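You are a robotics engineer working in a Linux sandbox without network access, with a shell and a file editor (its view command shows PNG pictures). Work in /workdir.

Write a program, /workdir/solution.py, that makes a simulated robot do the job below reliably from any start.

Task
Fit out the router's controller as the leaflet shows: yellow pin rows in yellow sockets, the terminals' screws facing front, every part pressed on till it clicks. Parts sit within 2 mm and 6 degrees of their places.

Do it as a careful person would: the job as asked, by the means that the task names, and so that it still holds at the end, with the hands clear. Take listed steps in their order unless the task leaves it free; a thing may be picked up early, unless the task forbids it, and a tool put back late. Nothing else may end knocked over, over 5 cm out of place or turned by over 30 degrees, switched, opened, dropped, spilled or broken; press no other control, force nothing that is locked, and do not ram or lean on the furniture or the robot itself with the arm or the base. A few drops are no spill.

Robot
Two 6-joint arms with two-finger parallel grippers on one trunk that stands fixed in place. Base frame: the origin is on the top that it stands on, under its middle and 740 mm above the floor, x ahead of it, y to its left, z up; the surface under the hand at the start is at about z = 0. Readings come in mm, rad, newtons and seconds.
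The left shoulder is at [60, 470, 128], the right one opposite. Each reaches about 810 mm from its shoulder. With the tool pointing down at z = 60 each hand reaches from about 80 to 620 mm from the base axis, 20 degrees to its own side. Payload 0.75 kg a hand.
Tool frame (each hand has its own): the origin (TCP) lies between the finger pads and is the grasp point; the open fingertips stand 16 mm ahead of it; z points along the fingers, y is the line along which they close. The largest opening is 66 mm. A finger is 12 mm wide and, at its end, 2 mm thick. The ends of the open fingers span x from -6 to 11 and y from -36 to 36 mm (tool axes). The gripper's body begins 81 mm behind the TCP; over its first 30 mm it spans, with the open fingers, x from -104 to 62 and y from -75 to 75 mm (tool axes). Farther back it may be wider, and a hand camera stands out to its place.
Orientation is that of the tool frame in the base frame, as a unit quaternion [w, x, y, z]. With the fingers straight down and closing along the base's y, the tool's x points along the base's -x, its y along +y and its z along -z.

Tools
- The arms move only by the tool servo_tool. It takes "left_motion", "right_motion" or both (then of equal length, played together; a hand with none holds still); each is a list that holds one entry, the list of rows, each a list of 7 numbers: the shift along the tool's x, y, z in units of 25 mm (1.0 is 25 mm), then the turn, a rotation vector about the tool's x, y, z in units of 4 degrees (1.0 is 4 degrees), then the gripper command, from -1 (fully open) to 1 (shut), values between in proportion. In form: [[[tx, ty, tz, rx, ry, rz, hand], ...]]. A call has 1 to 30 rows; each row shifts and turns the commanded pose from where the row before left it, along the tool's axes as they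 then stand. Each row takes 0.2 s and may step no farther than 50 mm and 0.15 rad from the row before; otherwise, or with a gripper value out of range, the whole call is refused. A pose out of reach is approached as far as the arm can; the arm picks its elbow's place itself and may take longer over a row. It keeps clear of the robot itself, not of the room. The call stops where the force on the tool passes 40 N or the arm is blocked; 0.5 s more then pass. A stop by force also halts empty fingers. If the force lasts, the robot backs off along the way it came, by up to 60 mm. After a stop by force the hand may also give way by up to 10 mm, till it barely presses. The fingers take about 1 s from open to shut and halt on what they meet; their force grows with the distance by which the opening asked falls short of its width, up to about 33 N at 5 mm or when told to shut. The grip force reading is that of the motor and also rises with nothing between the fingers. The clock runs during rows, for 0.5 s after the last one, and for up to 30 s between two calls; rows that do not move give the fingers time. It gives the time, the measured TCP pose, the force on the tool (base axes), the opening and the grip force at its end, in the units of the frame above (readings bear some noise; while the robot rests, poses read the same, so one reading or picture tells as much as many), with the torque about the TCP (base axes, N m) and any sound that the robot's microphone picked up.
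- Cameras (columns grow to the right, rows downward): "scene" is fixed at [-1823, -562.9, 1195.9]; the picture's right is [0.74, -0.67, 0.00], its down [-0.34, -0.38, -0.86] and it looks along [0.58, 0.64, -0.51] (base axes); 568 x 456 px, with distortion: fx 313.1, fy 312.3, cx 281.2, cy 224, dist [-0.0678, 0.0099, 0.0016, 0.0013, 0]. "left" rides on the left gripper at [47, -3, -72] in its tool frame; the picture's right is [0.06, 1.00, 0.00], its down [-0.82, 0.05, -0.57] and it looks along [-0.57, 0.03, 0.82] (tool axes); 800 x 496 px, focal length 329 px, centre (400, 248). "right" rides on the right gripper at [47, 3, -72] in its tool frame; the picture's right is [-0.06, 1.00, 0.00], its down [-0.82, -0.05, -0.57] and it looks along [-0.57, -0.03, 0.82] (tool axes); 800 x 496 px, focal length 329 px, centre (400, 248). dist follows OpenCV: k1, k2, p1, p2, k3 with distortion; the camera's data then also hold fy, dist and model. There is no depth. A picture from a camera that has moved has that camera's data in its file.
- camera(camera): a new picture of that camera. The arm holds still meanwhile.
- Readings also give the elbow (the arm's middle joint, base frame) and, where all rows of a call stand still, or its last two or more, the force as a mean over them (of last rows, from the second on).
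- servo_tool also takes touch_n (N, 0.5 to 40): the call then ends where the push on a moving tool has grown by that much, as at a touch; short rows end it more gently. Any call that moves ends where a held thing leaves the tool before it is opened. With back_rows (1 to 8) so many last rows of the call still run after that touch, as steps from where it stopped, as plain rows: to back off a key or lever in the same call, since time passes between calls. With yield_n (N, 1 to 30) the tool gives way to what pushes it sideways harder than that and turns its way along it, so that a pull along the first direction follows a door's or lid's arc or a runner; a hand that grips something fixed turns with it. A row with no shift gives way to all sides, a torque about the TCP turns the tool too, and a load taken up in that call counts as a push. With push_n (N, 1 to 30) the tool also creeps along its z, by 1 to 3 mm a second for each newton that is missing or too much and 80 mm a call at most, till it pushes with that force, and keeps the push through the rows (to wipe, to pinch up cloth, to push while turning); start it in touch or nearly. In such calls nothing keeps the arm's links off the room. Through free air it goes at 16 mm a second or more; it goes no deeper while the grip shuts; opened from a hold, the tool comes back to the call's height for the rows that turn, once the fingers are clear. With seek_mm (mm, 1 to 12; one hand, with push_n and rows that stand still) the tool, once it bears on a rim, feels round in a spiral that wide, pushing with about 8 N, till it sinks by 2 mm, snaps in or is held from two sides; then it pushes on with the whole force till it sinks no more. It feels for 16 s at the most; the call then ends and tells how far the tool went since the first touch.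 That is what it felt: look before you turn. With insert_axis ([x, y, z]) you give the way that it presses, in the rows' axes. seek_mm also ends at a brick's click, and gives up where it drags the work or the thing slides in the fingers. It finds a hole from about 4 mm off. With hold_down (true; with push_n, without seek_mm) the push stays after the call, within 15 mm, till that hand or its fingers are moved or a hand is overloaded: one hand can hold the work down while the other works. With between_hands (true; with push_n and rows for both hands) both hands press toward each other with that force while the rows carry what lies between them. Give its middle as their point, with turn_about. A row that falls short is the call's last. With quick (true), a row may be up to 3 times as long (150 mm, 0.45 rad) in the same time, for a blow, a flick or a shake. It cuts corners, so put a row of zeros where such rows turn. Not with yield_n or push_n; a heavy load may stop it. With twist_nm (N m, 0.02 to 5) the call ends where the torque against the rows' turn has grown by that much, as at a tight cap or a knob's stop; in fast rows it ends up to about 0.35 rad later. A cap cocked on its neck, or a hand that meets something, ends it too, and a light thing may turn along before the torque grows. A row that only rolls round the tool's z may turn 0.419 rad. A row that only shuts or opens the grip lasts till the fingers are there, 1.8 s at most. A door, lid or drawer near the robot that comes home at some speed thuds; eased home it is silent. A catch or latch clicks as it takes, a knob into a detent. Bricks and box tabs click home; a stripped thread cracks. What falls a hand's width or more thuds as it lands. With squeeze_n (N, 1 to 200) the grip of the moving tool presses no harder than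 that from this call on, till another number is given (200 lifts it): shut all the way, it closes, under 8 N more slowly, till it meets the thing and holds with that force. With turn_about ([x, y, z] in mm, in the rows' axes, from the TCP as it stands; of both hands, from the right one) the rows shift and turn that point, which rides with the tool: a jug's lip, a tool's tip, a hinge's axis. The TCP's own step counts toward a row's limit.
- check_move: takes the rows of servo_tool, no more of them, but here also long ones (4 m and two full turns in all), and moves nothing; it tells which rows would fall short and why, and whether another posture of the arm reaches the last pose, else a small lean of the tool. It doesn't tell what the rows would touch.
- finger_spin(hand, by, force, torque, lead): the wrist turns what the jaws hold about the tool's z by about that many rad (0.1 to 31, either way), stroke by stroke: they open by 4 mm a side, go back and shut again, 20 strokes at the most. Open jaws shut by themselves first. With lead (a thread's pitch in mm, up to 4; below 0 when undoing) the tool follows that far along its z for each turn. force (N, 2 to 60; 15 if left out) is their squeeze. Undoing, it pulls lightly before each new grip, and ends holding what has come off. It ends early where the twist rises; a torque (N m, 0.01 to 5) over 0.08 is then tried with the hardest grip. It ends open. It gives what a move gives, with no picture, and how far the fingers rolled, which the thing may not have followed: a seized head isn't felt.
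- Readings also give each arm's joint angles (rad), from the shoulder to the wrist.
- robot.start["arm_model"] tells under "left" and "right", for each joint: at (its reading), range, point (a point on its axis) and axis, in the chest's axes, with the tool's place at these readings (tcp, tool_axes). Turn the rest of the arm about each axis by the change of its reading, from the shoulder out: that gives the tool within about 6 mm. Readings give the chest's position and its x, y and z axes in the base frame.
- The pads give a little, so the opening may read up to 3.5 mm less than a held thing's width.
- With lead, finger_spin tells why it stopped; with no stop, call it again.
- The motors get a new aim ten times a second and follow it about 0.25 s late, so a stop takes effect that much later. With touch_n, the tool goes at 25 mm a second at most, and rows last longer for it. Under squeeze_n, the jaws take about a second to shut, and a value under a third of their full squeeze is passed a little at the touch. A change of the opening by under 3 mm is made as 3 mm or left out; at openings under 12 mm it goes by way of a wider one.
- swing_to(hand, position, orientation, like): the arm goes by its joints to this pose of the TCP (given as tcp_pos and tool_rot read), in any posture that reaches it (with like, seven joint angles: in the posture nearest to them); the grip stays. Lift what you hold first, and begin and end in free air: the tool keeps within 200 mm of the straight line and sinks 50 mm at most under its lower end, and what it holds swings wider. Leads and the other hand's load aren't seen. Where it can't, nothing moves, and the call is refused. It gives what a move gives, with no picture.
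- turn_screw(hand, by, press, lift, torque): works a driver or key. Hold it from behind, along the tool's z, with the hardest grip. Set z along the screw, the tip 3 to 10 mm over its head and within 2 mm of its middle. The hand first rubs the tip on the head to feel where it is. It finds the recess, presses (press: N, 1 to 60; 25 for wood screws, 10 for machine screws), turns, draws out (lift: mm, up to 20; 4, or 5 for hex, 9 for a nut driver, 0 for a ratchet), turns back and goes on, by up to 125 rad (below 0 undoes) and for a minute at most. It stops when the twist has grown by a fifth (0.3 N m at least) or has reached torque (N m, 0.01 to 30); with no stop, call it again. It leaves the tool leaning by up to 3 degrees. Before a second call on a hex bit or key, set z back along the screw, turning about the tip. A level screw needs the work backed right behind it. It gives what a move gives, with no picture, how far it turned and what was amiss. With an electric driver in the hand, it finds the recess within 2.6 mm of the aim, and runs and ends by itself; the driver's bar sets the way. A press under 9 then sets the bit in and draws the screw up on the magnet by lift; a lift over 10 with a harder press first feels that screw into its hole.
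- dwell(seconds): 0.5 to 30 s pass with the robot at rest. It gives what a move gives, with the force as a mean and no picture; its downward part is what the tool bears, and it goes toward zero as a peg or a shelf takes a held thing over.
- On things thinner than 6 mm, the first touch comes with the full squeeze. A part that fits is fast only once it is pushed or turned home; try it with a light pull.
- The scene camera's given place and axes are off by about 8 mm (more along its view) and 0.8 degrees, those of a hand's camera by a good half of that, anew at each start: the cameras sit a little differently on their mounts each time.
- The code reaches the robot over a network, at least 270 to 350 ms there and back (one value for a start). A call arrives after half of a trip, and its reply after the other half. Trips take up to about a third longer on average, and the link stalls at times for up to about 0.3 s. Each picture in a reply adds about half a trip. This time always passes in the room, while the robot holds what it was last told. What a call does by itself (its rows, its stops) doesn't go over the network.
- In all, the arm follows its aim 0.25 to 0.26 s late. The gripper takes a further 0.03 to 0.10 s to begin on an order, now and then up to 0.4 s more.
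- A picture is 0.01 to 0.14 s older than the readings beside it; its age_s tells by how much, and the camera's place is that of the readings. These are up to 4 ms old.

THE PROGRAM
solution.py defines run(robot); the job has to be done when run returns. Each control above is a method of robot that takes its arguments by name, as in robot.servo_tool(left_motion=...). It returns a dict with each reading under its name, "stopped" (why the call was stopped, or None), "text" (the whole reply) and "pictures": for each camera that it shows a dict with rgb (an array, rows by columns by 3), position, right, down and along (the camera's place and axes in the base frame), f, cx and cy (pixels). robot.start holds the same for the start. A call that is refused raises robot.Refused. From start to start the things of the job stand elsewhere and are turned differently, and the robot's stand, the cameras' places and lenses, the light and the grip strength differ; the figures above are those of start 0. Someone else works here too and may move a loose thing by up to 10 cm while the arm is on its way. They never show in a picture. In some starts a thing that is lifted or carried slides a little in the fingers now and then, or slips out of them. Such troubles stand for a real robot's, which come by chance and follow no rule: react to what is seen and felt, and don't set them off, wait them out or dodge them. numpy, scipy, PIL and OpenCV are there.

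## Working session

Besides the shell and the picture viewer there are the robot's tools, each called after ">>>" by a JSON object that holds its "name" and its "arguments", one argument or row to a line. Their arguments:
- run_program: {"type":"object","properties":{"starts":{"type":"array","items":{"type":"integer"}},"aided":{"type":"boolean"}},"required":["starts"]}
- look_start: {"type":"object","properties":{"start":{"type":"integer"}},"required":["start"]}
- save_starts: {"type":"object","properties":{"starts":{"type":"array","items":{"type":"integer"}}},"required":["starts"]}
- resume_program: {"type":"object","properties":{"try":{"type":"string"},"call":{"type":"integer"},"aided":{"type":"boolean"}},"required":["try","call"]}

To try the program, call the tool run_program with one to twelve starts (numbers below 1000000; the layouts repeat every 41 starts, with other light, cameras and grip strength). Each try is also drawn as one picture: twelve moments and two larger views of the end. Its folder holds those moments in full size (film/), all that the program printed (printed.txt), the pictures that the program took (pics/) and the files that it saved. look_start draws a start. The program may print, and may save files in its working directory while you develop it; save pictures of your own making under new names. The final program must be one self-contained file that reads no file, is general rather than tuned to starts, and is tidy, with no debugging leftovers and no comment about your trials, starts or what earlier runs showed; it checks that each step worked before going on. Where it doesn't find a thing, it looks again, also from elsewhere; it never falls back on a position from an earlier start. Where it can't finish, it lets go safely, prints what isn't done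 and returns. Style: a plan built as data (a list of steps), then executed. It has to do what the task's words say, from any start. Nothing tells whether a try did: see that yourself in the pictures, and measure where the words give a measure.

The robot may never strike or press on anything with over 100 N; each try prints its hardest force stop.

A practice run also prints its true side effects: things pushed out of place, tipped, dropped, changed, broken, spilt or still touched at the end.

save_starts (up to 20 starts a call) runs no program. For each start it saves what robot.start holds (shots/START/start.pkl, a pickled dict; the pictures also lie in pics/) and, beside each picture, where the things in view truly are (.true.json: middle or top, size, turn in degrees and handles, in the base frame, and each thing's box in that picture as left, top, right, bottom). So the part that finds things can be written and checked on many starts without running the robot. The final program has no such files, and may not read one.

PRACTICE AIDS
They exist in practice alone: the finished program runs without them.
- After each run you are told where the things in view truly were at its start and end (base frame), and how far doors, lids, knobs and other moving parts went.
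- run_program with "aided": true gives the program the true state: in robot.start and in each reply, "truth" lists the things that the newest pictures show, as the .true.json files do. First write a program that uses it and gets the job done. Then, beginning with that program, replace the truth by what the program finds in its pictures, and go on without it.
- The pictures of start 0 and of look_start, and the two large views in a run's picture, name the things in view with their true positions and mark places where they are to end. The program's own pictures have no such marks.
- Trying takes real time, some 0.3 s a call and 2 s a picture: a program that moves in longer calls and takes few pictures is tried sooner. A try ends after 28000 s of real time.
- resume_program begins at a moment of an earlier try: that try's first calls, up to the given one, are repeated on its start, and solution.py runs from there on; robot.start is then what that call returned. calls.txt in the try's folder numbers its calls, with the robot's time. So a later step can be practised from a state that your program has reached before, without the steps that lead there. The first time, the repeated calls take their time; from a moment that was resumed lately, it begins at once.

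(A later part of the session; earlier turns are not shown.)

```bash
cd /workdir/dev; cat src/k_cell.py; cat show.sh
```

```text
# ---------------------------------------------------------------- looking and moving

SURVEY = [(430, 280, 280, 0, 0), (300, 250, 280, 0, 0), (170, 250, 280, 0, -8), (220, 300, 260, -150, 0), (260, 170, 250, -80, 0)]
SEARCH = [np.array([x, y, 0.]) for x in (70, 260, 460) for y in (-380, -190, 0, 190, 380)]
UPRIGHT = np.cos(np.radians(7))
EDGE_ON = 6.  # a hand's own camera tells little about a part that is thinner than this
ALONG_PADS = np.array([1, 0, 1, 0, 1, 0])  # the ways in which a part can shift and turn between the fingers
ASSEMBLY = Shape(board_pieces() + [(*p[:2], p[2] + 16, p[3], p[4] + 41.2, *p[5:]) for p in cover_pieces()], 2.5)


def along(T, covariance):
    """A covariance given in a frame's own axes, in the outer ones."""
    B = np.kron(np.eye(2), T[:3, :3])
    return B @ covariance @ B.T


class Cell:
    """The robot at its table: gets its hands to places and finds things."""

    def __init__(self, robot):
        self.scene = Scene()
        self.arms = {side: Arm(robot, side, self.scene.calibration) for side in SHOULDER}
        self.planner = Planner(self.scene, self.arms)
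        self.searched = []
        for side, arm in self.arms.items():
            arm.partner = self.arms[OTHER[side]]

    def look(self, arm, masking=True):
        shot = arm.shoot()
        shot.develop(self.scene.greys[arm.side])
        self.scene.place(shot, arm.partner.bodies(arm.partner.q) if masking else NOTHING)
        return shot

    def park(self, arm):
        if gap(arm.tool, home(arm.side))[0] > 25:
            self.travel(arm, home(arm.side), False)

    def travel(self, arm, goal, make_way=True):
        """Take an arm through free air to a tool pose or to joint readings."""
        q = goal if goal.ndim == 1 else self.scene.calibration.joints(arm.side, goal)
        if q is None:
            raise Trouble(f'the {arm.side} arm does not reach')
        if make_way:
            self.park(arm.partner)
        if not arm.sure:
            arm.settle()
        for via in self.planner.route(arm, q):
            arm.sweep(via)

    def survey(self):
        """Look the table over with both hands, calibrate the arms and find the parts."""
        scene, shots = self.scene, []
        for arm in sorted(self.arms.values(), key=lambda arm: -abs(arm.tool[1, 3])):
            self.travel(arm, shift(z=15) @ home(arm.side), False)
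        for side, arm in self.arms.items():
            sign, own = np.sign(SHOULDER[side][1]), []
            for x, y, z, yaw, tilt in SURVEY:
                self.travel(arm, inverse(side, pose(rz(sign * yaw) @ ry(-tilt) @ DOWN, (x, sign * y, z))))
                own.append(arm.shoot())
                DEBUG('survey', own[-1])
            self.park(arm)
            scene.greys[side] = table_grey([shot.rgb for shot in own])
            for shot in own:
                shot.develop(scene.greys[side])
            scene.mounts[side] = fit_fingers(np.max([shot.image for shot in own], 0), arm.mount, arm.opening)[0]
            shots += own
        scene.calibrate(shots)
        if scene.fixture('board') is None:
            raise Trouble('the board is not in sight')
        scene.find_leaflet(shots)
        for shot in shots:
            scene.notice(shot)
        DEBUG('surveyed', None, scene=scene)

    def find(self, kind):
        """The likeliest loose part of a kind; if none is known, the table is searched, from where one was last missed."""
        missed = [part.centre * [1, 1, 0] for part in self.scene.mistaken if part.kind is kind][-1:]
        for _ in range(2 * len(SEARCH)):
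            if self.scene.loose(kind):
                return min(self.scene.loose(kind), key=lambda part: part.failures - part.trust)

            def lines(point):
                return [line for other, place, line in self.searched if other is kind and norm(place - point) < 40]

            point = min(missed + SEARCH, key=lambda point: (len(lines(point)), norm(point - (missed or [[260, 0, 0]])[0])))
            self.searched.append((kind, point, UP))
            try:
                arm, q, line = self.planner.view(point, [250], lines(point))
            except Trouble:
                continue
            self.searched[-1] = kind, point, line
            arm.width = WIDEST
            self.travel(arm, q)
            shot = self.look(arm)
            self.scene.notice(shot, .25)
            DEBUG('search', shot, scene=self.scene)
        raise Trouble(f'no {kind.name} is to be found')

    def observe(self, part, lines):
        """Bring a hand to where it has a good view of a part, from a direction that is not among these yet."""
        arm, q, line = self.planner.view(part.centre, [235 if part.kind.name == 'cover' else 150], lines, part)
        lines.append(line)
        arm.width = WIDEST
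        self.travel(arm, q)
        return arm

    def examine(self, part):
        """Look closely at a part, from other sides if need be, till its pose is certain."""
        scene, kind, lines, keyed = self.scene, part.kind, [], 'terminal' in part.kind.name
        part.trust = part.facing = 0.
        for _ in range(4):
            shot = self.look(self.observe(part, lines))
            seen = scene.locate(kind, shot, part.centre, part.T, 4)
            DEBUG('examine', shot, kind=kind, seen=seen, before=part.T)
            if seen.trust > max(part.trust - .1, .4):
                if keyed and gap(seen.T @ pose(rz(180)), part.T)[1] < 20:
                    seen.T = seen.T @ pose(rz(180))
                part.facing *= gap(seen.T, part.T)[1] < 20
                part.update(seen)
                if keyed:
                    part.face(shot)
                    DEBUG('facing', None, facing=part.facing)
            if part.trust > .62 and (part.facing > 1 or not keyed):
                break
            if part.trust == 0 and seen.trust < .1 * len(lines):
                break
        if part.trust == 0:
            scene.parts.remove(part)
            scene.mistaken.append(part)
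        for neighbour in scene.loose():
            if neighbour is not part and norm(neighbour.centre - part.centre) < 75 and neighbour.distance > 200:
                seen = scene.locate(neighbour.kind, shot, neighbour.centre, neighbour.T)
                if seen.trust > .45:
                    neighbour.update(seen)
        scene.notice(shot, .42)
        if part not in scene.parts:
            raise Trouble(f'the {kind.name} is not where it was')
        if part.T[2, 2] > UPRIGHT:
            part.T = nudge(part.T, np.r_[0, 0, 0, lean(part.T)], part.centre)

    def refind(self, arm, shot, covariance, others, swings=True):
        """A sighting of a held part that may have slid, or swung about the line between the fingertips."""
        seen = self.scene.follow(arm.part, shot, covariance, 5, others)
        if seen.trust < .4 and swings:
            turns = [rot(np.radians(a) * arm.tool[:3, 1]) for a in range(-90, 91, 6)]
            swung = self.scene.follow(arm.part, shot, covariance, 14, others, turns)
            seen = swung if swung.trust > seen.trust + .15 else seen
        return seen

    def inspect(self, arm, shot=None, others=NOTHING, fresh=False):
        """Measure how a freshly taken part sits in the fingers; later, change that only if it has clearly slid or swung."""
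        part, shot = arm.part, shot or self.look(arm, masking=False)
        part.T, points = shot.tool @ arm.hold, part.kind.hull.reshape(-1, 3)
        firm = along(shot.tool, spread([.6, .4, .6], [1, 1.5, 1]) if fresh else spread(.03, .1))
        seen = Sighting(part.kind, shot, part.T, firm, None, others, 4)
        loose = along(shot.tool, spread([1, .4, 1], [1, 5, 1])) + spread([0, 0, 2], 0)
        slid = self.refind(arm, shot, loose, others, arm.opening > EDGE_ON)
        moved = norm(shot.pixels(apply(slid.T, points)) - shot.pixels(apply(seen.T, points))).max()
        gain = slid.score / max(seen.score, 1)
        if moved > 2 and slid.score > seen.score + .12 * abs(seen.score):
            seen, fresh = slid, True
        DEBUG('inspect', shot, kind=part.kind, seen=seen, before=part.T, px=moved, gain=gain)
        if seen.trust < .15 and (fresh or seen.match < .5) and arm.opening > EDGE_ON:
            raise Trouble(f'the {part.kind.name} is not in the hand as expected')
        if fresh:
            part.T, arm.hold = seen.T, inv(shot.tool) @ seen.T

    def sight_board(self, shot, part, board):
        """Fit the board to a picture that shows a part at it: its pose, and the bodies on it that may hide the part."""
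        scene = self.scene
        rest = [other for other in scene.parts if other is not part]
        covers = [other for other in rest if other.seat and other.kind.name == 'cover']
        hulls = np.concatenate([other.hull for other in scene.parts if other not in covers])
        before = board
        board, _, edges = shot.fit(ASSEMBLY if covers else BOARD, board, spread(3, 1), (10, 7, 5, 3, 2, 2), hulls)
        DEBUG('board', shot, T=board, before=before, edges=edges, covered=bool(covers))
        if edges < .35:
            raise Trouble('the board is not clearly seen')
        fixed = board @ inv(scene.fixture('board'))
        alike = [apply(fixed, other.hull) for other in rest if set(other.kind.colours) & set(part.kind.colours)]
        shot.plain[scene.board_mask(shot, part.kind, board) | shot.covered(np.concatenate([NOTHING] + alike), 3)] = .08
        return board, np.concatenate([apply(board, BOARD_HULL)] + [apply(fixed, other.hull) for other in rest if other.seat])

    def post(self, arm):
        """Bring the other hand to where it sees the held part and the board from the side; None if it can't get there."""
        try:
            watcher, q, _ = self.planner.view(arm.part.centre - 8 * UP, (190, 230, 270, 320), [], arm.part, arm)
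            watcher.width = WIDEST
            self.travel(watcher, q, False)
        except Trouble:
            return None
        return watcher

    def witness(self, watcher, arm, board):
        """Put a hold right by what the other hand sees, mainly along the holding hand's own line of sight."""
        part, shot = arm.part, self.look(watcher, masking=False)
        hand = apply(arm.tool, np.concatenate([finger_outline(arm.opening + 1), HAND_BODY]))
        self.scene.place(shot, hand)
        there, others = self.sight_board(shot, part, self.scene.fixture('board'))
        across = there @ inv(board)
        self.scene.place(shot, apply(across, hand))
        part.T = across @ part.T
        covariance = spread([.4 if arm.opening > EDGE_ON else 1.5, .3, 2], [1, 4, 1])
        seen = self.refind(arm, shot, along(arm.tool @ pose(ry(-28)), covariance), others, arm.opening < EDGE_ON)
        DEBUG('witness', shot, kind=part.kind, seen=seen, before=part.T)
        if seen.trust > .25:
            change = unstep(inv(across @ arm.tool) @ seen.T @ inv(arm.hold))
            arm.hold = step(change * (ALONG_PADS if arm.opening < EDGE_ON else 1)) @ arm.hold
        part.T = arm.tool @ arm.hold

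    def gauge(self, arm, option, board, watcher):
        """The board's pose as an arm has to take it, and how far the held part's lower corners are from their places."""
        part = arm.part
        part.T = arm.tool @ arm.hold
        if part.kind.name != 'cover' or not watcher:
            shot = self.look(arm)
            board, others = self.sight_board(shot, part, board)
            if arm.opening > EDGE_ON or not watcher:
                self.inspect(arm, shot, others)
        if watcher:
            self.witness(watcher, arm, board)
        miss = apply(inv(board @ option.seat.T) @ part.T, part.kind.foot) - apply(option.twin, part.kind.foot)
        DEBUG('gauge', None, miss=miss.mean(0), worst=norm(miss[:, :2]).max(), tilt=np.ptp(miss[:, 2]))
        return board, miss

    def check(self, arm, part):
        """How far a part in its socket is above its place, and its slope along its x and y; None if it isn't seen there."""
        scene, shot, middle = self.scene, self.look(arm), part.kind.shape.middle
        part.T = scene.goal(part.socket)
        try:
            board, others = self.sight_board(shot, part, scene.fixture('board'))
        except Trouble:
            return None
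        ideal = part.T = board @ part.socket.seat.T @ part.socket.twin
        seen = scene.follow(part, shot, spread([.25, .25, 3], [4, 4, 1]), 4, others)
        DEBUG('check', shot, kind=part.kind, seen=seen, before=part.T)
        part.T, stands = scene.goal(part.socket), inv(ideal) @ seen.T
        moved = apply(stands, middle) - middle
        return np.r_[moved[2], stands[2, :2]] if seen.trust > .3 and norm(moved[:2]) < 2.5 else None
#!/bin/bash
awk -v a=$2 -v b=$3 '($1+0>=a && $1+0<=b){p=1} ($1+0>b){p=0} p' /workdir/runs/$1/printed.txt | cut -c1-${4:-150} | sed 's/trust //; s/share //; s/px .* moved//'
```

```bash
cd /workdir/dev; cat src/j_planner.py
```

```text
# ---------------------------------------------------------------- grasps

FINGERTIP = np.array([2.6, 0., 16.])


class Grasp:
    """A way to hold a part: the tool's pose in the part's frame, the width held, and how unsteady the hold is."""

    def __init__(self, T, width, cost=0.):
        self.T, self.width, self.cost = T, round(width, 1), cost

    def hand(self, *spares):
        return apply(self.T, np.concatenate([hand_corners(self.width + spares[0])]
                                            + [finger_corners(self.width + spare) for spare in spares[1:]]))


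@functools.lru_cache(None)
def grasps(kind):
    """All ways in which the fingertips can lie on one of a part's pads."""
    found, hull, grid = [], Solids(kind.hull), np.linspace(-.95, .95, 20)
    angles = range(-30, 31, 15) if kind.stands else range(-180, 180, 15)
    for axis, pad, cost in kind.pads:
        middle, half, along = pad.mean(0), np.ptp(pad, axis=0) / 2, EYE[1 - axis]
        face = middle + half * (grid[:, None, None] * along + grid[:, None] * UP).reshape(-1, 3)
        for angle, across in itertools.product(np.radians(angles), (EYE[axis], -EYE[axis])):
            ahead = along * np.sin(angle) - UP * np.cos(angle)
            R = np.array([np.cross(across, ahead), across, ahead]).T
            wide, width, deep = half @ np.abs(R) * [1, 2, 1]
            for depth, aside in itertools.product((3.3, 4.6, 6.5, 9, 12), (0,) if kind.stands else (0, -3.5, 3.5, -7, 7)):
                if depth > 2 * deep + 3 or abs(aside) > max(wide - 2, 0):
                    continue
                T = pose(R, middle + R @ ([aside, 0, depth - deep] - FINGERTIP))
                x, _, z = (FINGERTIP - apply(inv(T), face)).T
                touched = (z > 1.5) & (np.abs(x) < 4.7 + .28 * z)
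                area = touched.mean() * 4 * half[2] * (half @ along)
                if area > 9 and Solids(apply(T, finger_corners(width + 1, front=17))).clearance(hull, 1) > 0:
                    found.append(Grasp(T, width, cost + 28 / area + .05 * abs(face[touched].mean(0) @ along)))
    spins = kind.twins[:len(kind.twins) // 2] if kind.shape.round[0] else kind.twins[:1]
    return [Grasp(spin @ grasp.T, grasp.width, grasp.cost) for spin in spins for grasp in found]


# ---------------------------------------------------------------- planning

EASY_LOW = np.array([-2.9, -1.7, .58, -2.9, .22, -2.92])
EASY_HIGH = np.array([2.9, 1.16, 2.85, 2.9, 2.1, 2.92])
ROBOT = Solids(STAND)
OTHER = {'left': 'right', 'right': 'left'}
HOVER, STAND_OFF = 38., 60.
MEETING_TURNS = [rz(a) @ ry(tilt) @ rz(roll - a) @ DOWN for tilt in (0, 22, 45, 68, 90)
                 for a in range(0, 360 if tilt else 1, 30) for roll in range(0, 360, 20)]
MEETING_PLACES = [(x, y, 175) for x in (210, 280) for y in (-90, 0, 90)]


def strain(q):
    """How near the joints are to their ends; infinite beyond them."""
    room = -np.ones(1) if q is None else np.minimum(q - EASY_LOW, EASY_HIGH - q)
    return np.inf if room.min() < 0 else float((np.maximum(1 - room / .3, 0) ** 2).sum())


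def shortfall(value, wanted):
    return max(1 - value / wanted, 0) ** 2


def home(side):
    return pose(DOWN, (280, np.sign(SHOULDER[side][1]) * 390, 270))


class Option:
    """One arm's grasp of a part at some place, the opening to come and go with, and what speaks against it.

    approach is the tool's pose in the part's frame before the fingers shut; seat and twin tell where the part goes.
    """

    def __init__(self, cost, side, grasp, opening):
        self.cost, self.side, self.grasp, self.opening = cost, side, grasp, opening
        self.approach, self.seat, self.twin = grasp.T, None, None


def cheapest_first(options):
    return sorted(filter(None, options), key=lambda option: option.cost)


class Planner:
    """Works out grasps, hand-overs, views and routes that keep clear of everything known."""

    def __init__(self, scene, arms):
        self.scene, self.arms, self.calibration = scene, arms, scene.calibration

    def room(self, *without, arm=None):
        bodies = [SURROUNDINGS, STAND, self.scene.obstacles(*without, *(arm.part for arm in self.arms.values()))]
        if arm:
            bodies.append(arm.partner.bodies(arm.partner.q))
        return Solids(np.concatenate(bodies))

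    def reach(self, side, *poses):
        return max(strain(self.calibration.joints(side, T)) for T in poses)

    def option(self, side, place, grasp, room, slack=0.):
        """How well a hand can be on a part that rests at this place, if it can."""
        T = place @ grasp.T
        if T[2, 2] > -.76 or strain(inverse(side, T @ shift(z=-10))) > 9 and norm(T[:3, 3] - SHOULDER[side]) > 720:
            return None
        cost = grasp.cost + 4 * (1 + T[2, 2]) + self.reach(side, T, T @ shift(z=-HOVER), shift(z=HOVER) @ T)
        if cost == np.inf:
            return None
        cost += max(norm(T[:2, 3] - SHOULDER[side][:2]) - 540, 0) / 100
        body = Solids(apply(T, hand_corners(grasp.width + 8)[2:])).clearance(room, 15)
        tips = Solids([apply(T, finger) for spare in (0, 4.5) for finger in finger_corners(grasp.width + spare)]).clearance(room, 2)
        if body < 2 - slack or tips < .2 - slack:
            return None
        openings = []
        for spare, penalty in ((14, 0), (8.5, .35), (4.5, 1.2)):
            opening = min(grasp.width + spare, WIDEST)
            beside = Solids(apply(T, finger_corners(opening, front=13.5))).clearance(room, 3)
            openings.append((penalty + 2.5 * shortfall(beside, 2.7), opening))
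            if beside > 2.5:
                break
        penalty, opening = min(openings)
        penalty += 4 * shortfall(Solids(apply(T, HAND_BODY)).clearance(ROBOT, 40), 40)
        return Option(cost + penalty + shortfall(body, 15) + .4 * shortfall(tips, 2), side, grasp, opening)

    def picks(self, side, part, place, slack):
        """The ways to take a part from a place; one that leans may be taken askew, as the fingers will right it."""
        room, options = self.room(part), []
        for grasp in grasps(part.kind):
            slope = np.degrees(np.arcsin(np.clip((place @ grasp.T)[2, 1], -1, 1)))
            for skew in {0, np.clip(slope, -18, 18) * (8 < abs(slope) < 58)}:
                approach = grasp.T @ shift(z=13) @ pose(rx(skew)) @ shift(z=-13)
                option = self.option(side, place @ approach @ inv(grasp.T), grasp, room, slack)
                if option:
                    option.approach = approach
                    option.cost += abs(skew) / 14 + part.doubt(side, grasp)
                    options.append(option)
        return cheapest_first(options)

    def seating(self, side, grasp, seats, room, slack=0.):
        """The best of the seats for a part held in this way, if any can be reached."""
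        options = []
        for seat in seats:
            for twin in seat.kind.twins:
                option = self.option(side, self.scene.fixture('board') @ seat.T @ twin, grasp, room, slack)
                if option:
                    option.seat, option.twin = seat, twin
                    option.cost += 10 * (1 + grasp.T[2, 2])
                    options.append(option)
        return min(options, key=lambda option: option.cost, default=None)

    def tamping(self, part, spot):
        """The best way to set the fingertips on a spot of a part's top."""
        width, room = {'cover': 42, 'fan': 24}.get(part.kind.name, 0), self.room(part)
        above = np.r_[spot + [0, .52 * width], 100]
        top = np.r_[spot, 100 - part.kind.shape.cast(above, np.array([[1e-4, 1e-4, -1]]))[0][0]]
        tips = [Grasp(pose(rz(a) @ ry(tilt) @ DOWN, top) @ shift(*-FINGERTIP), width)
                for a in range(0, 360, 90) for tilt in (0, -15, 15)]
        options = cheapest_first(self.option(side, part.T, grasp, room, 2) for side in self.arms for grasp in tips)
        if not options:
            raise Trouble(f'the top of the {part.kind.name} cannot be reached')
        return options[0]

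    def seatings(self, side, part, seats):
        room = self.room(part)
        options = [self.seating(side, grasp, seats, room) for grasp in grasps(part.kind) if grasp.T[2, 2] < -.76]
        for option in filter(None, options):
            option.cost += part.doubt(side, option.grasp)
        return cheapest_first(options)

    def blocker(self, seats, held=None):
        """A loose part that is in the way of these seats, if there is one."""
        above = Solids([apply(self.scene.fixture('board') @ shift(z=z) @ seat.T, seat.kind.hull) for seat in seats for z in (0, 15)])
        near = [(Solids(part.hull).clearance(above, 60), part) for part in self.scene.loose()
                if part.trust > .3 and part is not held]
        distance, part = min(near, key=lambda pair: pair[0], default=(60, None))
        if distance < 8 or (distance < 60 and not any(self.seatings(side, Part(seats[0].kind), seats) for side in self.arms)):
            return part
        return None

    @staticmethod
    def crossing(giver, taker):
        """The cost of two hands holding one part at once, and the opening that the second comes with."""
        if giver.T[:3, 2] @ taker.T[:3, 2] > .4:
            return np.inf, None
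        first, choices = Solids(giver.hand(2, 9)), []
        for spare, penalty in ((14, 0), (9, .35)):
            hand = taker.hand(spare, 2)
            fingers = Solids(hand).clearance(first, 4)
            if fingers > .8:
                body = Solids(hand[4:-2]).clearance(first, 20)
                choices.append((penalty + 2.5 * shortfall(fingers, 4) + shortfall(body, 20), taker.width + spare))
            if not .8 < fingers < 3:
                break
        return min(choices, default=(np.inf, None))

    def best_pair(self, firsts, seconds, tries=2500):
        """The cheapest pair of a giver's and a taker's option, with the taker's opening for the hand-over."""
        best = (np.inf, None, None, None)
        pairs = [(a.cost + b.cost, a, b) for a in firsts for b in seconds if a.grasp.T[:3, 2] @ b.grasp.T[:3, 2] < .4]
        for cost, a, b in sorted(pairs, key=lambda pair: pair[0])[:tries]:
            if cost > best[0] - .15:
                break
            extra, opening = self.crossing(a.grasp, b.grasp)
            if cost + extra < best[0]:
                best = cost + extra, a, b, opening
        return best

    def from_table(self, part, place, seats):
        """The best way to pick a part up, counting what has to follow: its cost and the option."""
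        ways, room = [], self.room(part)
        sunk = self.scene.ground(apply(place, part.kind.shape.middle)) - apply(place, part.kind.hull)[..., 2].min()
        place = shift(z=np.clip(sunk, 0, 6)) @ place
        for slack in (0, 1.2, 2.4):
            picks = {side: self.picks(side, part, place, slack) for side in self.arms}
            if any(picks.values()):
                break
        for side, options in picks.items():
            for pick in options:
                if ways and pick.cost + pick.grasp.cost > min(way[0] for way in ways):
                    break
                seating = self.seating(side, pick.grasp, seats, room) if pick.grasp.T[2, 2] < -.76 else None
                ways.append((pick.cost + (seating.cost if seating else 12 + pick.cost), pick))
        for side, options in picks.items():
            if options and not part.kind.stands and min(way[0] for way in ways) > 6:
                cost, pick, _, _ = self.best_pair(options, self.seatings(OTHER[side], part, seats))
                ways.append((cost + 3, pick))
        return min(ways, key=lambda way: way[0], default=(np.inf, None))

    def free_spots(self, part):
        """Level places with room around them, those that both hands reach well first."""
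        room, spots = self.room(), []
        size = part.kind.shape.radius + 3
        for x, y in itertools.product(range(90, 460, 30), range(-360, 361, 30)):
            corners = block((x - size, x + size), (y - size, y + size), (0, 1))
            level = self.scene.ground(corners[0])
            if all(self.scene.ground(corner) == level for corner in corners[:4]):
                near = np.maximum(room.low - [x, y, 0], [x, y, 0] - room.high)[room.high[:, 2] > level + 1, :2]
                spare = norm(np.maximum(near, 0)).min() - size
                if spare > 0 and norm(self.scene.fixture('board')[:2, 3] - [x, y]) > 120:
                    spots.append((6 * shortfall(spare, 50) + np.hypot((x - 240) / 200, y / 130), (x, y, level)))
        return [spot for _, spot in sorted(spots)]

    def depot(self, arm, grasp):
        """Where and how to lay a held part down so that it is easy to take from there: its pose, and the option."""
        part, room, choices = arm.part, self.room(), []
        middle, seats = part.kind.shape.middle, self.scene.open_seats(part.kind)
        turns = [*(STANDING[::6] if part.kind.stands else FLAT[::3]), *(rz(a) @ DOWN @ grasp.T[:3, :3].T for a in range(0, 360, 90))]
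        for rank, spot in enumerate(self.free_spots(part)):
            for R in turns:
                points = (part.kind.hull.reshape(-1, 3) - middle) @ R.T
                lowest = points[:, 2].min()
                fall = max(lowest - 1 - ((apply(grasp.T, finger_corners(grasp.width + 4.5)) - middle) @ R[2]).min(), 0)
                place = pose(R, np.add(spot, (fall - lowest) * UP) - R @ middle)
                option = self.option(arm.side, place, grasp, room, 1.5) if fall < 20 else None
                if option:
                    footing = np.ptp(points[points[:, 2] < lowest + 2.5, :2] @ R[:2], axis=0)
                    option.cost += .1 * rank + 12 * (np.sort(footing)[1] < -.6 * lowest) + 2 * (R[2, 2] < .9) + 3 * fall
                    choices.append((place, option))
            if choices and rank > 2:
                break
        best, back = [], None if choices else self.option(arm.side, part.found_at, grasp, room, 3)
        if back:
            return part.found_at, back
        for place, option in sorted(choices, key=lambda choice: choice[1].cost):
            if len(best) < 6 and all(gap(place, other)[1] > 40 for _, other, _ in best):
                best.append((option.cost + min(self.from_table(part, place, seats)[0], 40), place, option))
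        if not best:
            raise Trouble(f'there is no room to lay the {part.kind.name} down')
        return min(best, key=lambda choice: choice[0])[1:]

    def meeting(self, giver, taker, grasp):
        """Where to hold a part so that the other hand can take it with this grasp: the giver's readings."""
        between, choices = inv(grasp.T) @ inv(giver.hold), []
        for R, place in itertools.product(MEETING_TURNS, MEETING_PLACES):
            T = pose(R, place)
            given = T @ between
            if given[2, 2] < .3 and given[1, 2] * SHOULDER[giver.side][1] < 150:
                qs = inverse(taker.side, T), inverse(giver.side, given)
                cost = sum(map(strain, qs))
                if cost < np.inf:
                    choices.append((cost + .5 * R[2, 2] + sum(.1 * q[3] ** 2 + .03 * q[5] ** 2 + .5 * shortfall(q[4], .9)
                                                              for q in qs), T, given))
        room = self.room()
        for _, T, given in sorted(choices, key=lambda choice: choice[0])[:60]:
            if (self.reach(taker.side, T, T @ shift(z=-STAND_OFF)) < 1.5
                    and self.reach(giver.side, given, given @ shift(z=-STAND_OFF)) < 1.5):
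                qs = self.calibration.joints(giver.side, given), self.calibration.joints(taker.side, T)
                a, b = giver.bodies(qs[0]), taker.bodies(qs[1])
                if (min(Solids(a).clearance(room), Solids(b).clearance(room)) > 24
                        and min(Solids(a[:1]).clearance(Solids(b)), Solids(b[:1]).clearance(Solids(a))) > 24):
                    return qs[0]
        raise Trouble('the hands cannot meet')

    def view(self, centre, distances, earlier, part=None, holder=None):
        """An arm and its readings for a clear, slanting look at a place, unlike the earlier directions.

        A part that is held is looked at by the other arm, from low down and across the holder's line of sight.
        """
        choices, arms, tilts = [], self.arms.values(), (-25, -10, 5, 20, 35)
        room = screen = self.room(part)
        if holder:
            arms, tilts = [holder.partner], (20, 30, 40)
            now = holder.bodies(holder.q)
            screen = Solids(np.concatenate([room.corners, now[:1], now[3:-len(part.kind.hull)]]))
            room = Solids(np.concatenate([room.corners, now + 15 * UP, now - 25 * UP, now - HOVER * holder.tool[:3, 2]]))
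        points = centre + (CORNERS * [40, 40, 0] if part is None else
                           .35 * np.ptp(part.kind.shape.points, axis=0) * CORNERS @ part.T[:3, :3].T)
        for arm, yaw, tilt, distance in itertools.product(arms, range(-180, 180, 20), tilts, distances):
            R, mount = rz(yaw) @ ry(-tilt) @ DOWN, self.scene.mounts[arm.side]
            line = R @ ry(-28) @ UP
            T = pose(R, centre - distance * line - R @ mount[:3, 3])
            q = self.calibration.joints(arm.side, T)
            if strain(q) < np.inf:
                cost = strain(q) + abs(tilt - 7) / 25 + .15 * np.abs(q - arm.q).sum() + norm(T[:2, 3] - SHOULDER[arm.side][:2]) / 400
                cost += sum(2 * shortfall(norm(line - other), .7) for other in earlier)
                if holder:
                    cost += 6 * (1 - abs(line @ holder.tool[:3, 1])) + distance / 100
                elif part and 'terminal' in part.kind.name:
                    cost += 1.5 * (1 - abs(line @ part.T[:3, 0]))
                choices.append((cost + 4 * screen.hide((T @ mount)[:3, 3], points).mean(), arm, q, line))
        for _, arm, q, line in sorted(choices, key=lambda choice: choice[0]):
            bodies = Solids(arm.bodies(q, WIDEST))
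            if bodies.clearance(room) > 16 and bodies.clearance(ROBOT, 40) > 30:
                return arm, q, line
        raise Trouble('there is no clear view')

    def route(self, arm, goal):
        """Joint readings to go through, one after the other, so as to keep clear of everything."""
        room = self.room(arm=arm)
        ends = [(self.calibration.tool(arm.side, q), Solids(arm.bodies(q)).clearance(room)) for q in (arm.q, goal)]

        def around(T):
            moves = [shift(z=45) @ T, T @ shift(z=-60), shift(z=110) @ T,
                     shift(*(70 * unit(home(arm.side)[:3, 3] - T[:3, 3]) + 50 * UP)) @ T]
            return [q for q in (self.calibration.joints(arm.side, T) for T in moves) if strain(q) < np.inf]

        @functools.lru_cache(None)
        def clear(i, j):
            for q in np.linspace(nodes[i], nodes[j], 3 + int(np.abs(nodes[i] - nodes[j]) @ [30, 30, 22, 12, 12, 7]))[1:]:
                at = self.calibration.tool(arm.side, q)
                need = min([20] + [had - 2.5 + .25 * max(gap(T, at)[0] - 4, 0) for T, had in ends])
                if Solids(arm.bodies(q)).clearance(room, 21) < need:
                    return False
            return True

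        leaving, coming = around(ends[0][0]), around(ends[1][0])
        hubs = [np.r_[inverse(arm.side, shift(x, -np.sign(SHOULDER[arm.side][1]) * y) @ home(arm.side))[:5], roll]
                for x, y in ((0, 0), (-50, 170)) for roll in ((arm.q[5] + goal[5]) / 2, arm.q[5], goal[5])]
        nodes, first = [arm.q, goal, *leaving, *hubs, *coming], np.cumsum([2, len(leaving), len(hubs), len(coming)])
        stages = [[()] + [(i,) for i in range(a, b)] for a, b in zip(first, first[1:])]
        paths = [(0, *a, *b, *c, 1) for a, b, c in itertools.product(*stages)]
        for path in sorted(paths, key=lambda path: sum(.4 + np.abs(nodes[i] - nodes[j]).max() for i, j in zip(path, path[1:]))):
            if all(clear(i, j) for i, j in zip(path, path[1:])):
                return [nodes[i] for i in path[1:]]
        trees, chance = ({0: (0,)}, {1: (1,)}), np.random.default_rng(len(nodes))
        for turn in range(1200):
            tree, other = trees[turn % 2], trees[1 - turn % 2]
            i = chance.choice(list(tree))
            nodes.append(nodes[i] + chance.normal(0, [1, .7, 1, 1.5, 1.5, 1.5]) * chance.choice([.04, .12, .3]))
            new = len(nodes) - 1
            if strain(nodes[new]) < np.inf and clear(i, new):
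                tree[new] = tree[i] + (new,)
                j = min(other, key=lambda j: norm(nodes[j] - nodes[new]))
                if clear(new, j):
                    path = tree[new] + other[j][::-1]
                    return [nodes[i] for i in (path[::-1] if turn % 2 else path)[1:]]
        raise Trouble(f'the {arm.side} arm has no clear way')
```

```bash
cd /workdir/dev; ./show.sh 029_start43 240 256; cat rec.py | head -80; ls ../runs/029_start43/pics | tail -3
```

```text
240 pressed force 13 clicks 0 z 45.16
241 pressed force 13 clicks 0 z 44.65
242 pressed force 16 clicks 0 z 44.34
243 pressed force 19 clicks 1 z 41.06
247 SEATED clicked True
248 board edges 0.69 covered False moved [-0.0, -0.7, -0.0, 0.1, -0.1, -0.1]
248 check relay 0.71 1.00 moved [-0.1, -0.2, -1.1, -2.8, -2.2, -0.0]
248 STANDS relay stands [-1.13, -2.2, 2.76]
Done: fit the relay.
251 examine fuse 0.94 1.00 moved [-0.4, -1.8, -0.9, 1.0, 1.0, -0.8]
Backing off: there is no way to take hold of the fuse.
253 examine fuse 0.92 1.00 moved [0.2, 0.5, 0.4, 0.2, -0.2, -0.2]
Backing off: there is no way to take hold of the fuse.
255 examine fuse 0.92 1.00 moved [-0.2, -0.7, -0.7, -0.4, 0.7, -0.3]
Backing off: there is no way to take hold of the fuse.

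# ---- dev recorder
import pickle, time
LOG=[];COUNTER=[0]
class Rec:
    def __init__(s,robot): s.r=robot; s.start=robot.start; s.Refused=robot.Refused; LOG.append(dict(kind='start',o={k:v for k,v in robot.start.items() if k!='pictures'}))
    def __getattr__(s,n):
        f=getattr(s.r,n)
        def g(**k):
            if CELL: SNAPS[COUNTER[0]]=snapshot(CELL[0])
            t=time.time(); o=f(**k); COUNTER[0]+=1
            LOG.append(dict(kind=n,args=k,o={a:b for a,b in o.items() if a!='pictures'},real=time.time()-t,call=COUNTER[0],cpu=time.process_time())); return o
        return g
def note(**k): LOG.append(dict(kind='note',**k))
def save(): pickle.dump(LOG,open('log.pkl','wb'));pickle.dump(SNAPS,open('snaps.pkl','wb'))
CELL=[];SNAPS={}
def snapshot(c):
    sc=c.scene
    return pickle.dumps(dict(terms=sc.calibration.terms,marks=sc.calibration.marks,scene={k:v for k,v in vars(sc).items() if k not in('calibration','parts','mistaken')},
        parts=[{**vars(p),'kind':p.kind.name,'seat':SEATS.index(p.seat) if p.seat else None,'socket':(SEATS.index(p.socket.seat),p.socket.twin) if p.socket else None} for p in sc.parts],
        arms={s:{**{k:v for k,v in vars(a).items() if k not in('robot','calibration','partner')},'part':sc.parts.index(a.part) if a.part in sc.parts else None} for s,a in c.arms.items()}))
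def restore(robot,blob):
    d=pickle.loads(blob);c=Fitter.__new__(Fitter);c.searched=[];sc=c.scene=Scene();sc.calibration.terms=d['terms'];sc.calibration.marks=d['marks'];vars(sc).update(d['scene']);c.arms={}
    for v in d['parts']:
        p=Part.__new__(Part);vars(p).update(v);p.kind=KINDS[v['kind']];p.seat=None if v['seat'] is None else SEATS[v['seat']];sc.parts.append(p);p.tamps=v.get('tamps',0);p.socket=None
        k=v.get('socket') or (p.seat and (v['seat'],inv(sc.fixture('board')@p.seat.T)@p.T))
        if k: p.socket=Option(0,0,Grasp(EYE,0),0);p.socket.seat,p.socket.twin=SEATS[k[0]],k[1]
    for s,v in d['arms'].items():
        a=c.arms[s]=Arm.__new__(Arm);vars(a).update(v);a.robot=robot;a.calibration=sc.calibration;a.part=None if v['part'] is None else sc.parts[v['part']]
    for s,a in c.arms.items(): a.partner=c.arms[OTHER[s]]
    c.planner=Planner(sc,c.arms);return c
def f6(T): return np.r_[T[:3,3],np.degrees(rotvec(T))].round(1).tolist()
def DEBUG(tag,shot,**k):
    e=dict(kind='debug',tag=tag,call=COUNTER[0]);txt=''
    if shot is not None: e.update(side=shot.side,q=shot.q,opening=shot.opening,tool=shot.tool,camera=shot.camera,bodies=shot.bodies)
    for a,b in k.items():
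        if a=='seen': e.update(T=b.T,trust=b.trust,covariance=b.covariance);txt+=f' trust {b.trust:.2f} share {b.share:.2f}'
        elif a=='kind': e['name']=b.name;txt+=' '+b.name
        elif a=='scene':
            e.update(mounts=b.mounts,greys=b.greys,terms={s:x.copy() for s,x in b.calibration.terms.items()},marks={s:x.copy() for s,x in b.calibration.marks.items()},leaflet=b.leaflet,parts=[(p.kind.name,p.T,p.trust) for p in b.parts])
            txt+=f" board {b.calibration.marks['board'].round(2)} "+' '.join(f'{p.kind.name[:3]}{p.centre.round().astype(int).tolist()}{p.trust:.2f}' for p in b.parts).replace(', ',',')
        else:
            e[a]=b
            if a not in('before','T','covariance'): txt+=f' {a} {np.round(b,2).tolist() if isinstance(b,(float,np.ndarray,np.floating)) else b}'
    if 'before' in e:
        F=shot.tool if tag in('inspect','close_in') else np.eye(4);m=KINDS[e['name']].shape.middle if 'name' in e else np.zeros(3);x=offset(e['T'],e['before'],m)
        txt+=f" moved {np.r_[x[:3]@F[:3,:3],np.degrees(x[3:]@F[:3,:3])].round(1).tolist()}"
    LOG.append(e)
    if tag not in('survey','follow'): print(COUNTER[0],tag+txt,flush=True)
338_left.png
340_left.json
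340_left.png
```

```bash
cd /workdir/dev; export OMP_NUM_THREADS=1 OPENBLAS_NUM_THREADS=1; cat t80.py | head -30; cat ov.py | head -30; python3 ov.py 029_start43 c260 251 253; cat src/h_scene.py
```

```text
# flip margins
from ov import *
name=sys.argv[1];k=KINDS[name]
for dd in sorted(sum((glob.glob(f'/workdir/runs/{a}*') for a in sys.argv[2:]),[])):
    run=dd.split('/')[-1];L,d,S=entries(run);out=run[4:].replace('start','');n=0
    for e in L:
        if e['kind']!='debug': continue
        if e['tag'] in('SEAT','TAMP'): n=1
        if e['tag']=='examine': n=0
        if e['tag'] in('examine','close_in','inspect') and e['name']==name and not n and e['trust']>.3:
            s=shot_of(d,e,S);a=Sighting(k,s,e['T'],spread(1,2));b=Sighting(k,s,e['T']@pose(rz(180)),spread(1,2))
            out+=(' | ' if e['tag']=='examine' else ' ')+e['tag'][0]+f'{100*(1-b.score/a.score):.0f}'
    print(out,flush=True)
# ov.py run sel... : overlays of debug entries. sel = call number or tag[:name]
from dv import *
def entries(run):
    L=load(run);d=glob.glob(f'/workdir/runs/{run}*')[0];S=[e for e in L if e['kind']=='debug' and e['tag']=='surveyed']
    if not S:
        c=pickle.loads(next(iter(pickle.load(open(d+'/snaps.pkl','rb')).values())));S=[c['scene']]
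    F=sorted((f for f in glob.glob(d+'/pics/*.png') if '/000_' not in f),key=lambda f:int(f.split('/')[-1].split('_')[0]));C=[e['call'] for e in L if e['kind']=='camera']
    return L,dict(zip(C,F[-len(C):])),(S[0] if S else None)
def shot_of(d,e,S):
    f=d[e['call']];s=Shot(e['side'],e['q'],e['opening'],cv2.imread(f)[::-1,::-1,::-1]);s.develop(S['greys'][e['side']]);s.tool=e['tool'];s.camera=e['camera'];s.bodies=e['bodies']
    if s.bodies is not None: s.hidden=s.covered(s.bodies,1).astype(np.uint8)
    return s
if __name__=='__main__':
    L,d,S=entries(sys.argv[1]);mode=sys.argv[2];ims=[];D=[e for e in L if e['kind']=='debug' and 'camera' in e]
    for sel in sys.argv[3:]:
        t,*n=sel.split(':');E=[e for e in D if (str(e['call'])==t or e['tag']==t) and (not n or n[0] in e.get('name','board'))]
        for call in sorted({e['call'] for e in E}):
            es=[e for e in E if e['call']==call];s=shot_of(d,es[0],S);items=[(KINDS[e['name']].shape if 'name' in e else ASSEMBLY if e.get('covered') else BOARD,e['T']) for e in es if 'T' in e];txt=f"{call} {es[0]['tag']} {es[0].get('trust',0):.2f}"
            if mode[0]=='c':
                items=items[::-1];txt=f"{call} {es[-1]['tag']} {es[-1].get('trust',0):.2f}";n=int(mode[1:] or 260);p=project(apply(inv(s.camera)@items[0][1],items[0][0].points));r=np.ptp(p,axis=0).max()/2+18
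                ims.append(cv2.resize(draw(s.image,items,s.camera,n/2/r,crop=r,blockers=Solids(s.bodies),txt=txt),(n,n),interpolation=cv2.INTER_AREA))
            elif not items: ims.append(cv2.resize(bgr(s.image,.8),None,fx=float(mode),fy=float(mode)))
            else: ims.append(draw(s.image,items,s.camera,float(mode),blockers=Solids(s.bodies),crop=False,txt=txt))
    out('o',ims,min(len(ims),1560//int(mode[1:] or 260) if mode[0]=='c' else max(1,int(2/float(mode)))))


# ---------------------------------------------------------------- what lies on the table

PLATES = {'board': (BOARD, 'board', (124, 190), 10, range(-12, 13, 4)),
          'mat': (MAT, 'mat', (170, 190), 10, range(-12, 13, 4)),
          'cover': (KINDS['cover'].shape, 'cream', (88, 196), 3, range(0, 180, 5))}
BOARD_HULL = np.concatenate([BOARD.corners[:-20], [block(*slab(12.2, 24.4, 10, 18.6, y)) + [-50, 0, 0] for y in (68, 24, -20, -66)]])
LEAFLET_HULL = np.array([[[x, y, z] for z, xs in ((0, (0, 193)), (266, (134, 140))) for x in xs for y in (-211, 211)]], float)


class Part:
    """One of the kit's parts. socket is the seating that it was last let go at; seat is set once it is home."""

    def __init__(self, kind, sighting=None):
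        self.kind, self.facing = kind, 0.
        self.socket = self.seat = None
        self.failures, self.passes, self.tamps, self.tried = 0, 0, 0, []
        self.T = self.found_at = self.distance = self.trust = None
        if sighting:
            self.update(sighting)

    def update(self, sighting):
        self.T, self.distance, self.trust = sighting.T, sighting.distance, sighting.trust

    def face(self, shot):
        """Weigh up on which side a terminal's screws show, and turn its pose round if they are on the other."""
        shape, turned = self.kind.shape, self.T @ pose(rz(180))
        pixels, colours, area = patch(shape, self.T, shot)
        bare = SUITS[MATERIAL[self.kind.colours[0]], colours]
        for sign, T in ((1, self.T), (-1, turned)):
            screws = (painted(shape, T, shot, pixels) == MATERIAL['screw']) & (colours >= 0)
            self.facing += sign * area * (.7 - bare[screws]).sum() / 20
        if self.facing < 0:
            self.T, self.facing = turned, -self.facing

    def doubt(self, side, grasp):
        """What speaks against a grasp because much the same one has been tried on this part before."""
        return 1.5 * sum(side == other and gap(T, grasp.T)[1] < 20 for other, T in self.tried)

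    @property
    def centre(self):
        return apply(self.T, self.kind.shape.middle)

    @property
    def hull(self):
        return apply(self.T, self.kind.hull)


class Scene:
    """The fixtures and the parts, as the pictures have shown them."""

    def __init__(self):
        self.calibration = Calibration()
        self.mounts, self.greys, self.parts, self.mistaken = {}, {}, [], []
        self.leaflet = None

    def fixture(self, name):
        return self.calibration.mark(name) if name in self.calibration.marks else None

    def goal(self, seating):
        return self.fixture('board') @ seating.seat.T @ seating.twin

    def obstacles(self, *without):
        bodies = [apply(T, hull) for T, hull in ((self.fixture('board'), BOARD_HULL), (self.fixture('mat'), MAT.corners),
                                                 (self.leaflet, LEAFLET_HULL)) if T is not None]
        return np.concatenate([NOTHING] + bodies + [part.hull for part in self.parts if part not in without])

    def ground(self, point):
        for name, half in (('board', (62, 95)), ('mat', (85, 95))):
            T = self.fixture(name)
            if T is not None and (np.abs(apply(inv(T), point)[:2]) < half).all():
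                return 10.
        return 0.

    def place(self, shot, others=NOTHING):
        shot.place(self.calibration.tool(shot.side, shot.q), self.mounts[shot.side], others)

    def sight(self, name, shot, T, covariance, reaches):
        """Fit a flat thing to a picture and, if it is borne out, let it improve the calibration."""
        shape = PLATES[name][0]
        others = np.concatenate([NOTHING] + [part.hull for part in self.parts if part.kind.shape is not shape])
        fits = [shot.fit(shape, T @ pose(rz(a)), covariance, reaches, others) for a in ((0, 180) if name == 'cover' else (0,))]
        T, covariance, edges = max(fits, key=lambda found: found[2])
        if edges < .5 or np.trace(covariance[:3, :3]) > 2:
            return None
        self.calibration.note(name, shape, shot, T, covariance)
        return T

    def calibrate(self, shots):
        """Find board, mat and cover in the pictures and fit the arms' errors to them."""
        self.calibration.sightings.clear()
        for shot in shots:
            self.place(shot)
            for name, (_, colour, size, height, turns) in PLATES.items():
                T, score = find_plate([shot], SUITS[MATERIAL[colour]], size, height, turns)
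                if score > (.55 if name == 'cover' else .3):
                    self.sight(name, shot, T, spread(15, 3), (12, 12, 9, 7, 5, 3, 2, 2))
        for _ in range(2):
            self.calibration.solve(6)
            self.calibration.sightings.clear()
            for shot in shots:
                self.place(shot)
                for name in list(self.calibration.marks):
                    self.sight(name, shot, self.fixture(name), spread(8, 2), (9, 6, 4, 3, 2, 2))
        self.calibration.solve(4)
        for shot in shots:
            self.place(shot)

    def find_leaflet(self, shots):
        """The leaflet's foot looks like the wall's, so the best line at each distance is tried and the outline decides."""
        paper = np.maximum(SUITS[MATERIAL['cream']], 1 - GROUND)
        found = []
        for near in np.arange(self.fixture('board')[0, 3] + 70, 640, 45):
            T, score = find_plate(shots, paper, (36, 420), 0, range(-24, 25, 2), near, near + 45)
            T = T @ shift(-18) @ SHEET_LEAN
            for reach in (9, 6, 4):
                for shot in shots:
                    T = shot.fit(SHEET, T, spread([3, 3, .1], [.03, .03, .8]), (reach,))[0]
            edges = [shot.fit(SHEET, T, spread(4, 1), (8, 5, 3, 2))[2] for shot in shots]
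            found.append((np.mean(np.sort(edges)[-3:]) + .3 * score, T @ inv(SHEET_LEAN)))
        self.leaflet = max(found, key=lambda pair: pair[0])[1]

    def rest(self, kind, T, shot):
        """Slide a pose along the line of sight till the part lies on what is under it, and level it if it nearly is."""
        middle = kind.shape.middle
        if kind.stands or norm(lean(T)) < .25:
            T = nudge(T, np.r_[0, 0, 0, lean(T)], apply(T, middle))
        ray = apply(T, middle) - shot.camera[:3, 3]
        lowest = apply(T, kind.hull)[..., 2].min()
        raised, low = (shift(*(ray * (height - lowest) / min(ray[2], -20))) @ T for height in (10, 0))
        return raised if self.ground(apply(raised, middle)) else low

    def locate(self, kind, shot, centre, former=None, effort=1):
        """Search a picture for a part's pose near a point; with more effort, also around the runners-up."""
        shape, found = kind.shape, []

        def weigh(starts):
            for T in starts:
                seen = Sighting(kind, shot, self.rest(kind, T, shot), spread(3, 2 if kind.stands else 7), T)
                seen.score *= 1 - .15 * np.clip((np.degrees(norm(lean(seen.T))) - 12) / 8, 0, 1) - .04 * (seen.T[2, 2] < -.9)
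                found.append(seen)
            return max(found, key=lambda seen: seen.score)

        starts = [] if former is None else [former]
        if kind.stands:
            best = weigh(starts + sweep(shape, shot, centre, STANDING, 16, 24 if kind.name == 'cover' else 12, 5))
            return weigh([best.T, best.T @ pose(rz(180))])
        best = weigh(starts + sweep(shape, shot, centre, FLAT, 14, 12, 6) + sweep(shape, shot, centre, LEANING, 14, 12, 1 + 2 * effort))
        tried = []
        for _ in range(effort):
            fresh = [seen for seen in found if all(gap(seen.T, T)[1] > 12 for T in tried)]
            if not fresh or (tried and best.trust > .7):
                break
            tried.append(max(fresh, key=lambda seen: seen.score).T)
            best = weigh(sweep(shape, shot, apply(tried[-1], shape.middle), NEARBY @ tried[-1][:3, :3], 4, 17, 3))
        return best

    def spots(self, kind, shot, masked):
        """Where patches of a part's colours lie that nothing known accounts for."""
        mask = np.isin(LIKELIEST[shot.index], [MATERIAL[colour] for colour in kind.colours]) & ~masked
        count, labels = cv2.connectedComponents(cv2.dilate(mask.astype(np.uint8), np.ones((5, 5), np.uint8)))
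        areas, us, vs = (np.bincount(labels[mask], weights, count) for weights in (None, columns, rows))
        found = []
        for i in np.flatnonzero(areas > 12):
            pixel = np.array([us[i], vs[i]]) / areas[i]
            point = shot.ground(pixel, self.ground(shot.ground(pixel, 20)) + (14 if kind.stands else 9))
            far = norm(point - shot.camera[:3, 3])
            size = areas[i] * (far / FOCAL) ** 2
            if kind.area < size < 5 * kind.shape.radius ** 2 and -40 < point[0] < 660 and abs(point[1]) < 500 and far < 520:
                found.append(point)
        return found

    def board_mask(self, shot, kind, board):
        """The pixels where the board itself has a part's colours."""
        alike = {'black': list(COLOURS), 'green': ['teal'], 'red': ['orange']}.get(kind.colours[0], [])
        alike += ['gold', 'yellow', 'orange'] * bool({'yellow', 'orange'} & set(kind.colours)) + list(kind.colours)
        pieces = np.isin(BOARD.material[:-1], [MATERIAL[m] for m in alike])
        pieces &= (BOARD.half[:, 0] < 25) | (kind.colours[0] == 'black')
        return shot.covered(apply(board, BOARD.corners[pieces]), 4)

    def loose(self, kind=None):
        return [part for part in self.parts if not part.seat and kind in (None, part.kind)]

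    def open_seats(self, kind):
        return [seat for seat in SEATS if seat.kind is kind and all(part.seat is not seat for part in self.parts)]

    def notice(self, shot, least=.15):
        """Add the parts that a picture shows for the first time, or better than before."""
        fixed = shot.covered(np.concatenate([apply(self.leaflet, LEAFLET_HULL), STAND]), 3) | (shot.hidden > 0)
        for kind in filter(self.open_seats, KINDS.values()):
            known = shot.covered([body for part in self.parts if part.trust > .65 or part.seat for body in part.hull], 4)
            complete = sum(part.trust > .65 for part in self.loose(kind)) >= len(self.open_seats(kind))
            for point in self.spots(kind, shot, fixed | known | self.board_mask(shot, kind, self.fixture('board'))):
                part = Part(kind, self.locate(kind, shot, point))
                doubtful = complete or any(other.kind is kind and norm(other.centre - part.centre) < 15 for other in self.mistaken)
                rivals = [other for other in self.parts if norm(other.centre - part.centre) < 13 + 7 * (other.kind is kind)]
                if part.trust > max([.55 if doubtful else least] + [2 if other.seat else other.trust for other in rivals]):
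                    self.parts = [other for other in self.parts if other not in rivals] + [part]
        for kind in KINDS.values():
            ranked, wanted = sorted(self.loose(kind), key=lambda part: -part.trust), len(self.open_seats(kind))
            spare = ranked[wanted + any(part.trust < .6 for part in ranked[:wanted]):]
            self.parts = [part for part in self.parts if part not in spare or (wanted and part.trust > .55)]

    def follow(self, part, shot, covariance, span, others=NOTHING, turns=(EYE,)):
        """A fresh sighting of a part that is near where it was thought to be, perhaps after one of some turns."""
        shape, cells = part.kind.shape, 26 if part.kind.name == 'cover' else 17
        found = [Sighting(part.kind, shot, part.T, covariance, None, others)]
        for T in sweep(shape, shot, part.centre, [R @ part.T[:3, :3] for R in turns], span, cells, min(len(turns), 3)):
            prior = part.T if len(turns) == 1 else T
            found.append(Sighting(part.kind, shot, prior, covariance, T, apply(shift(*apply(T, shape.middle) - part.centre), others)))
        return max(found, key=lambda seen: seen.score)
```

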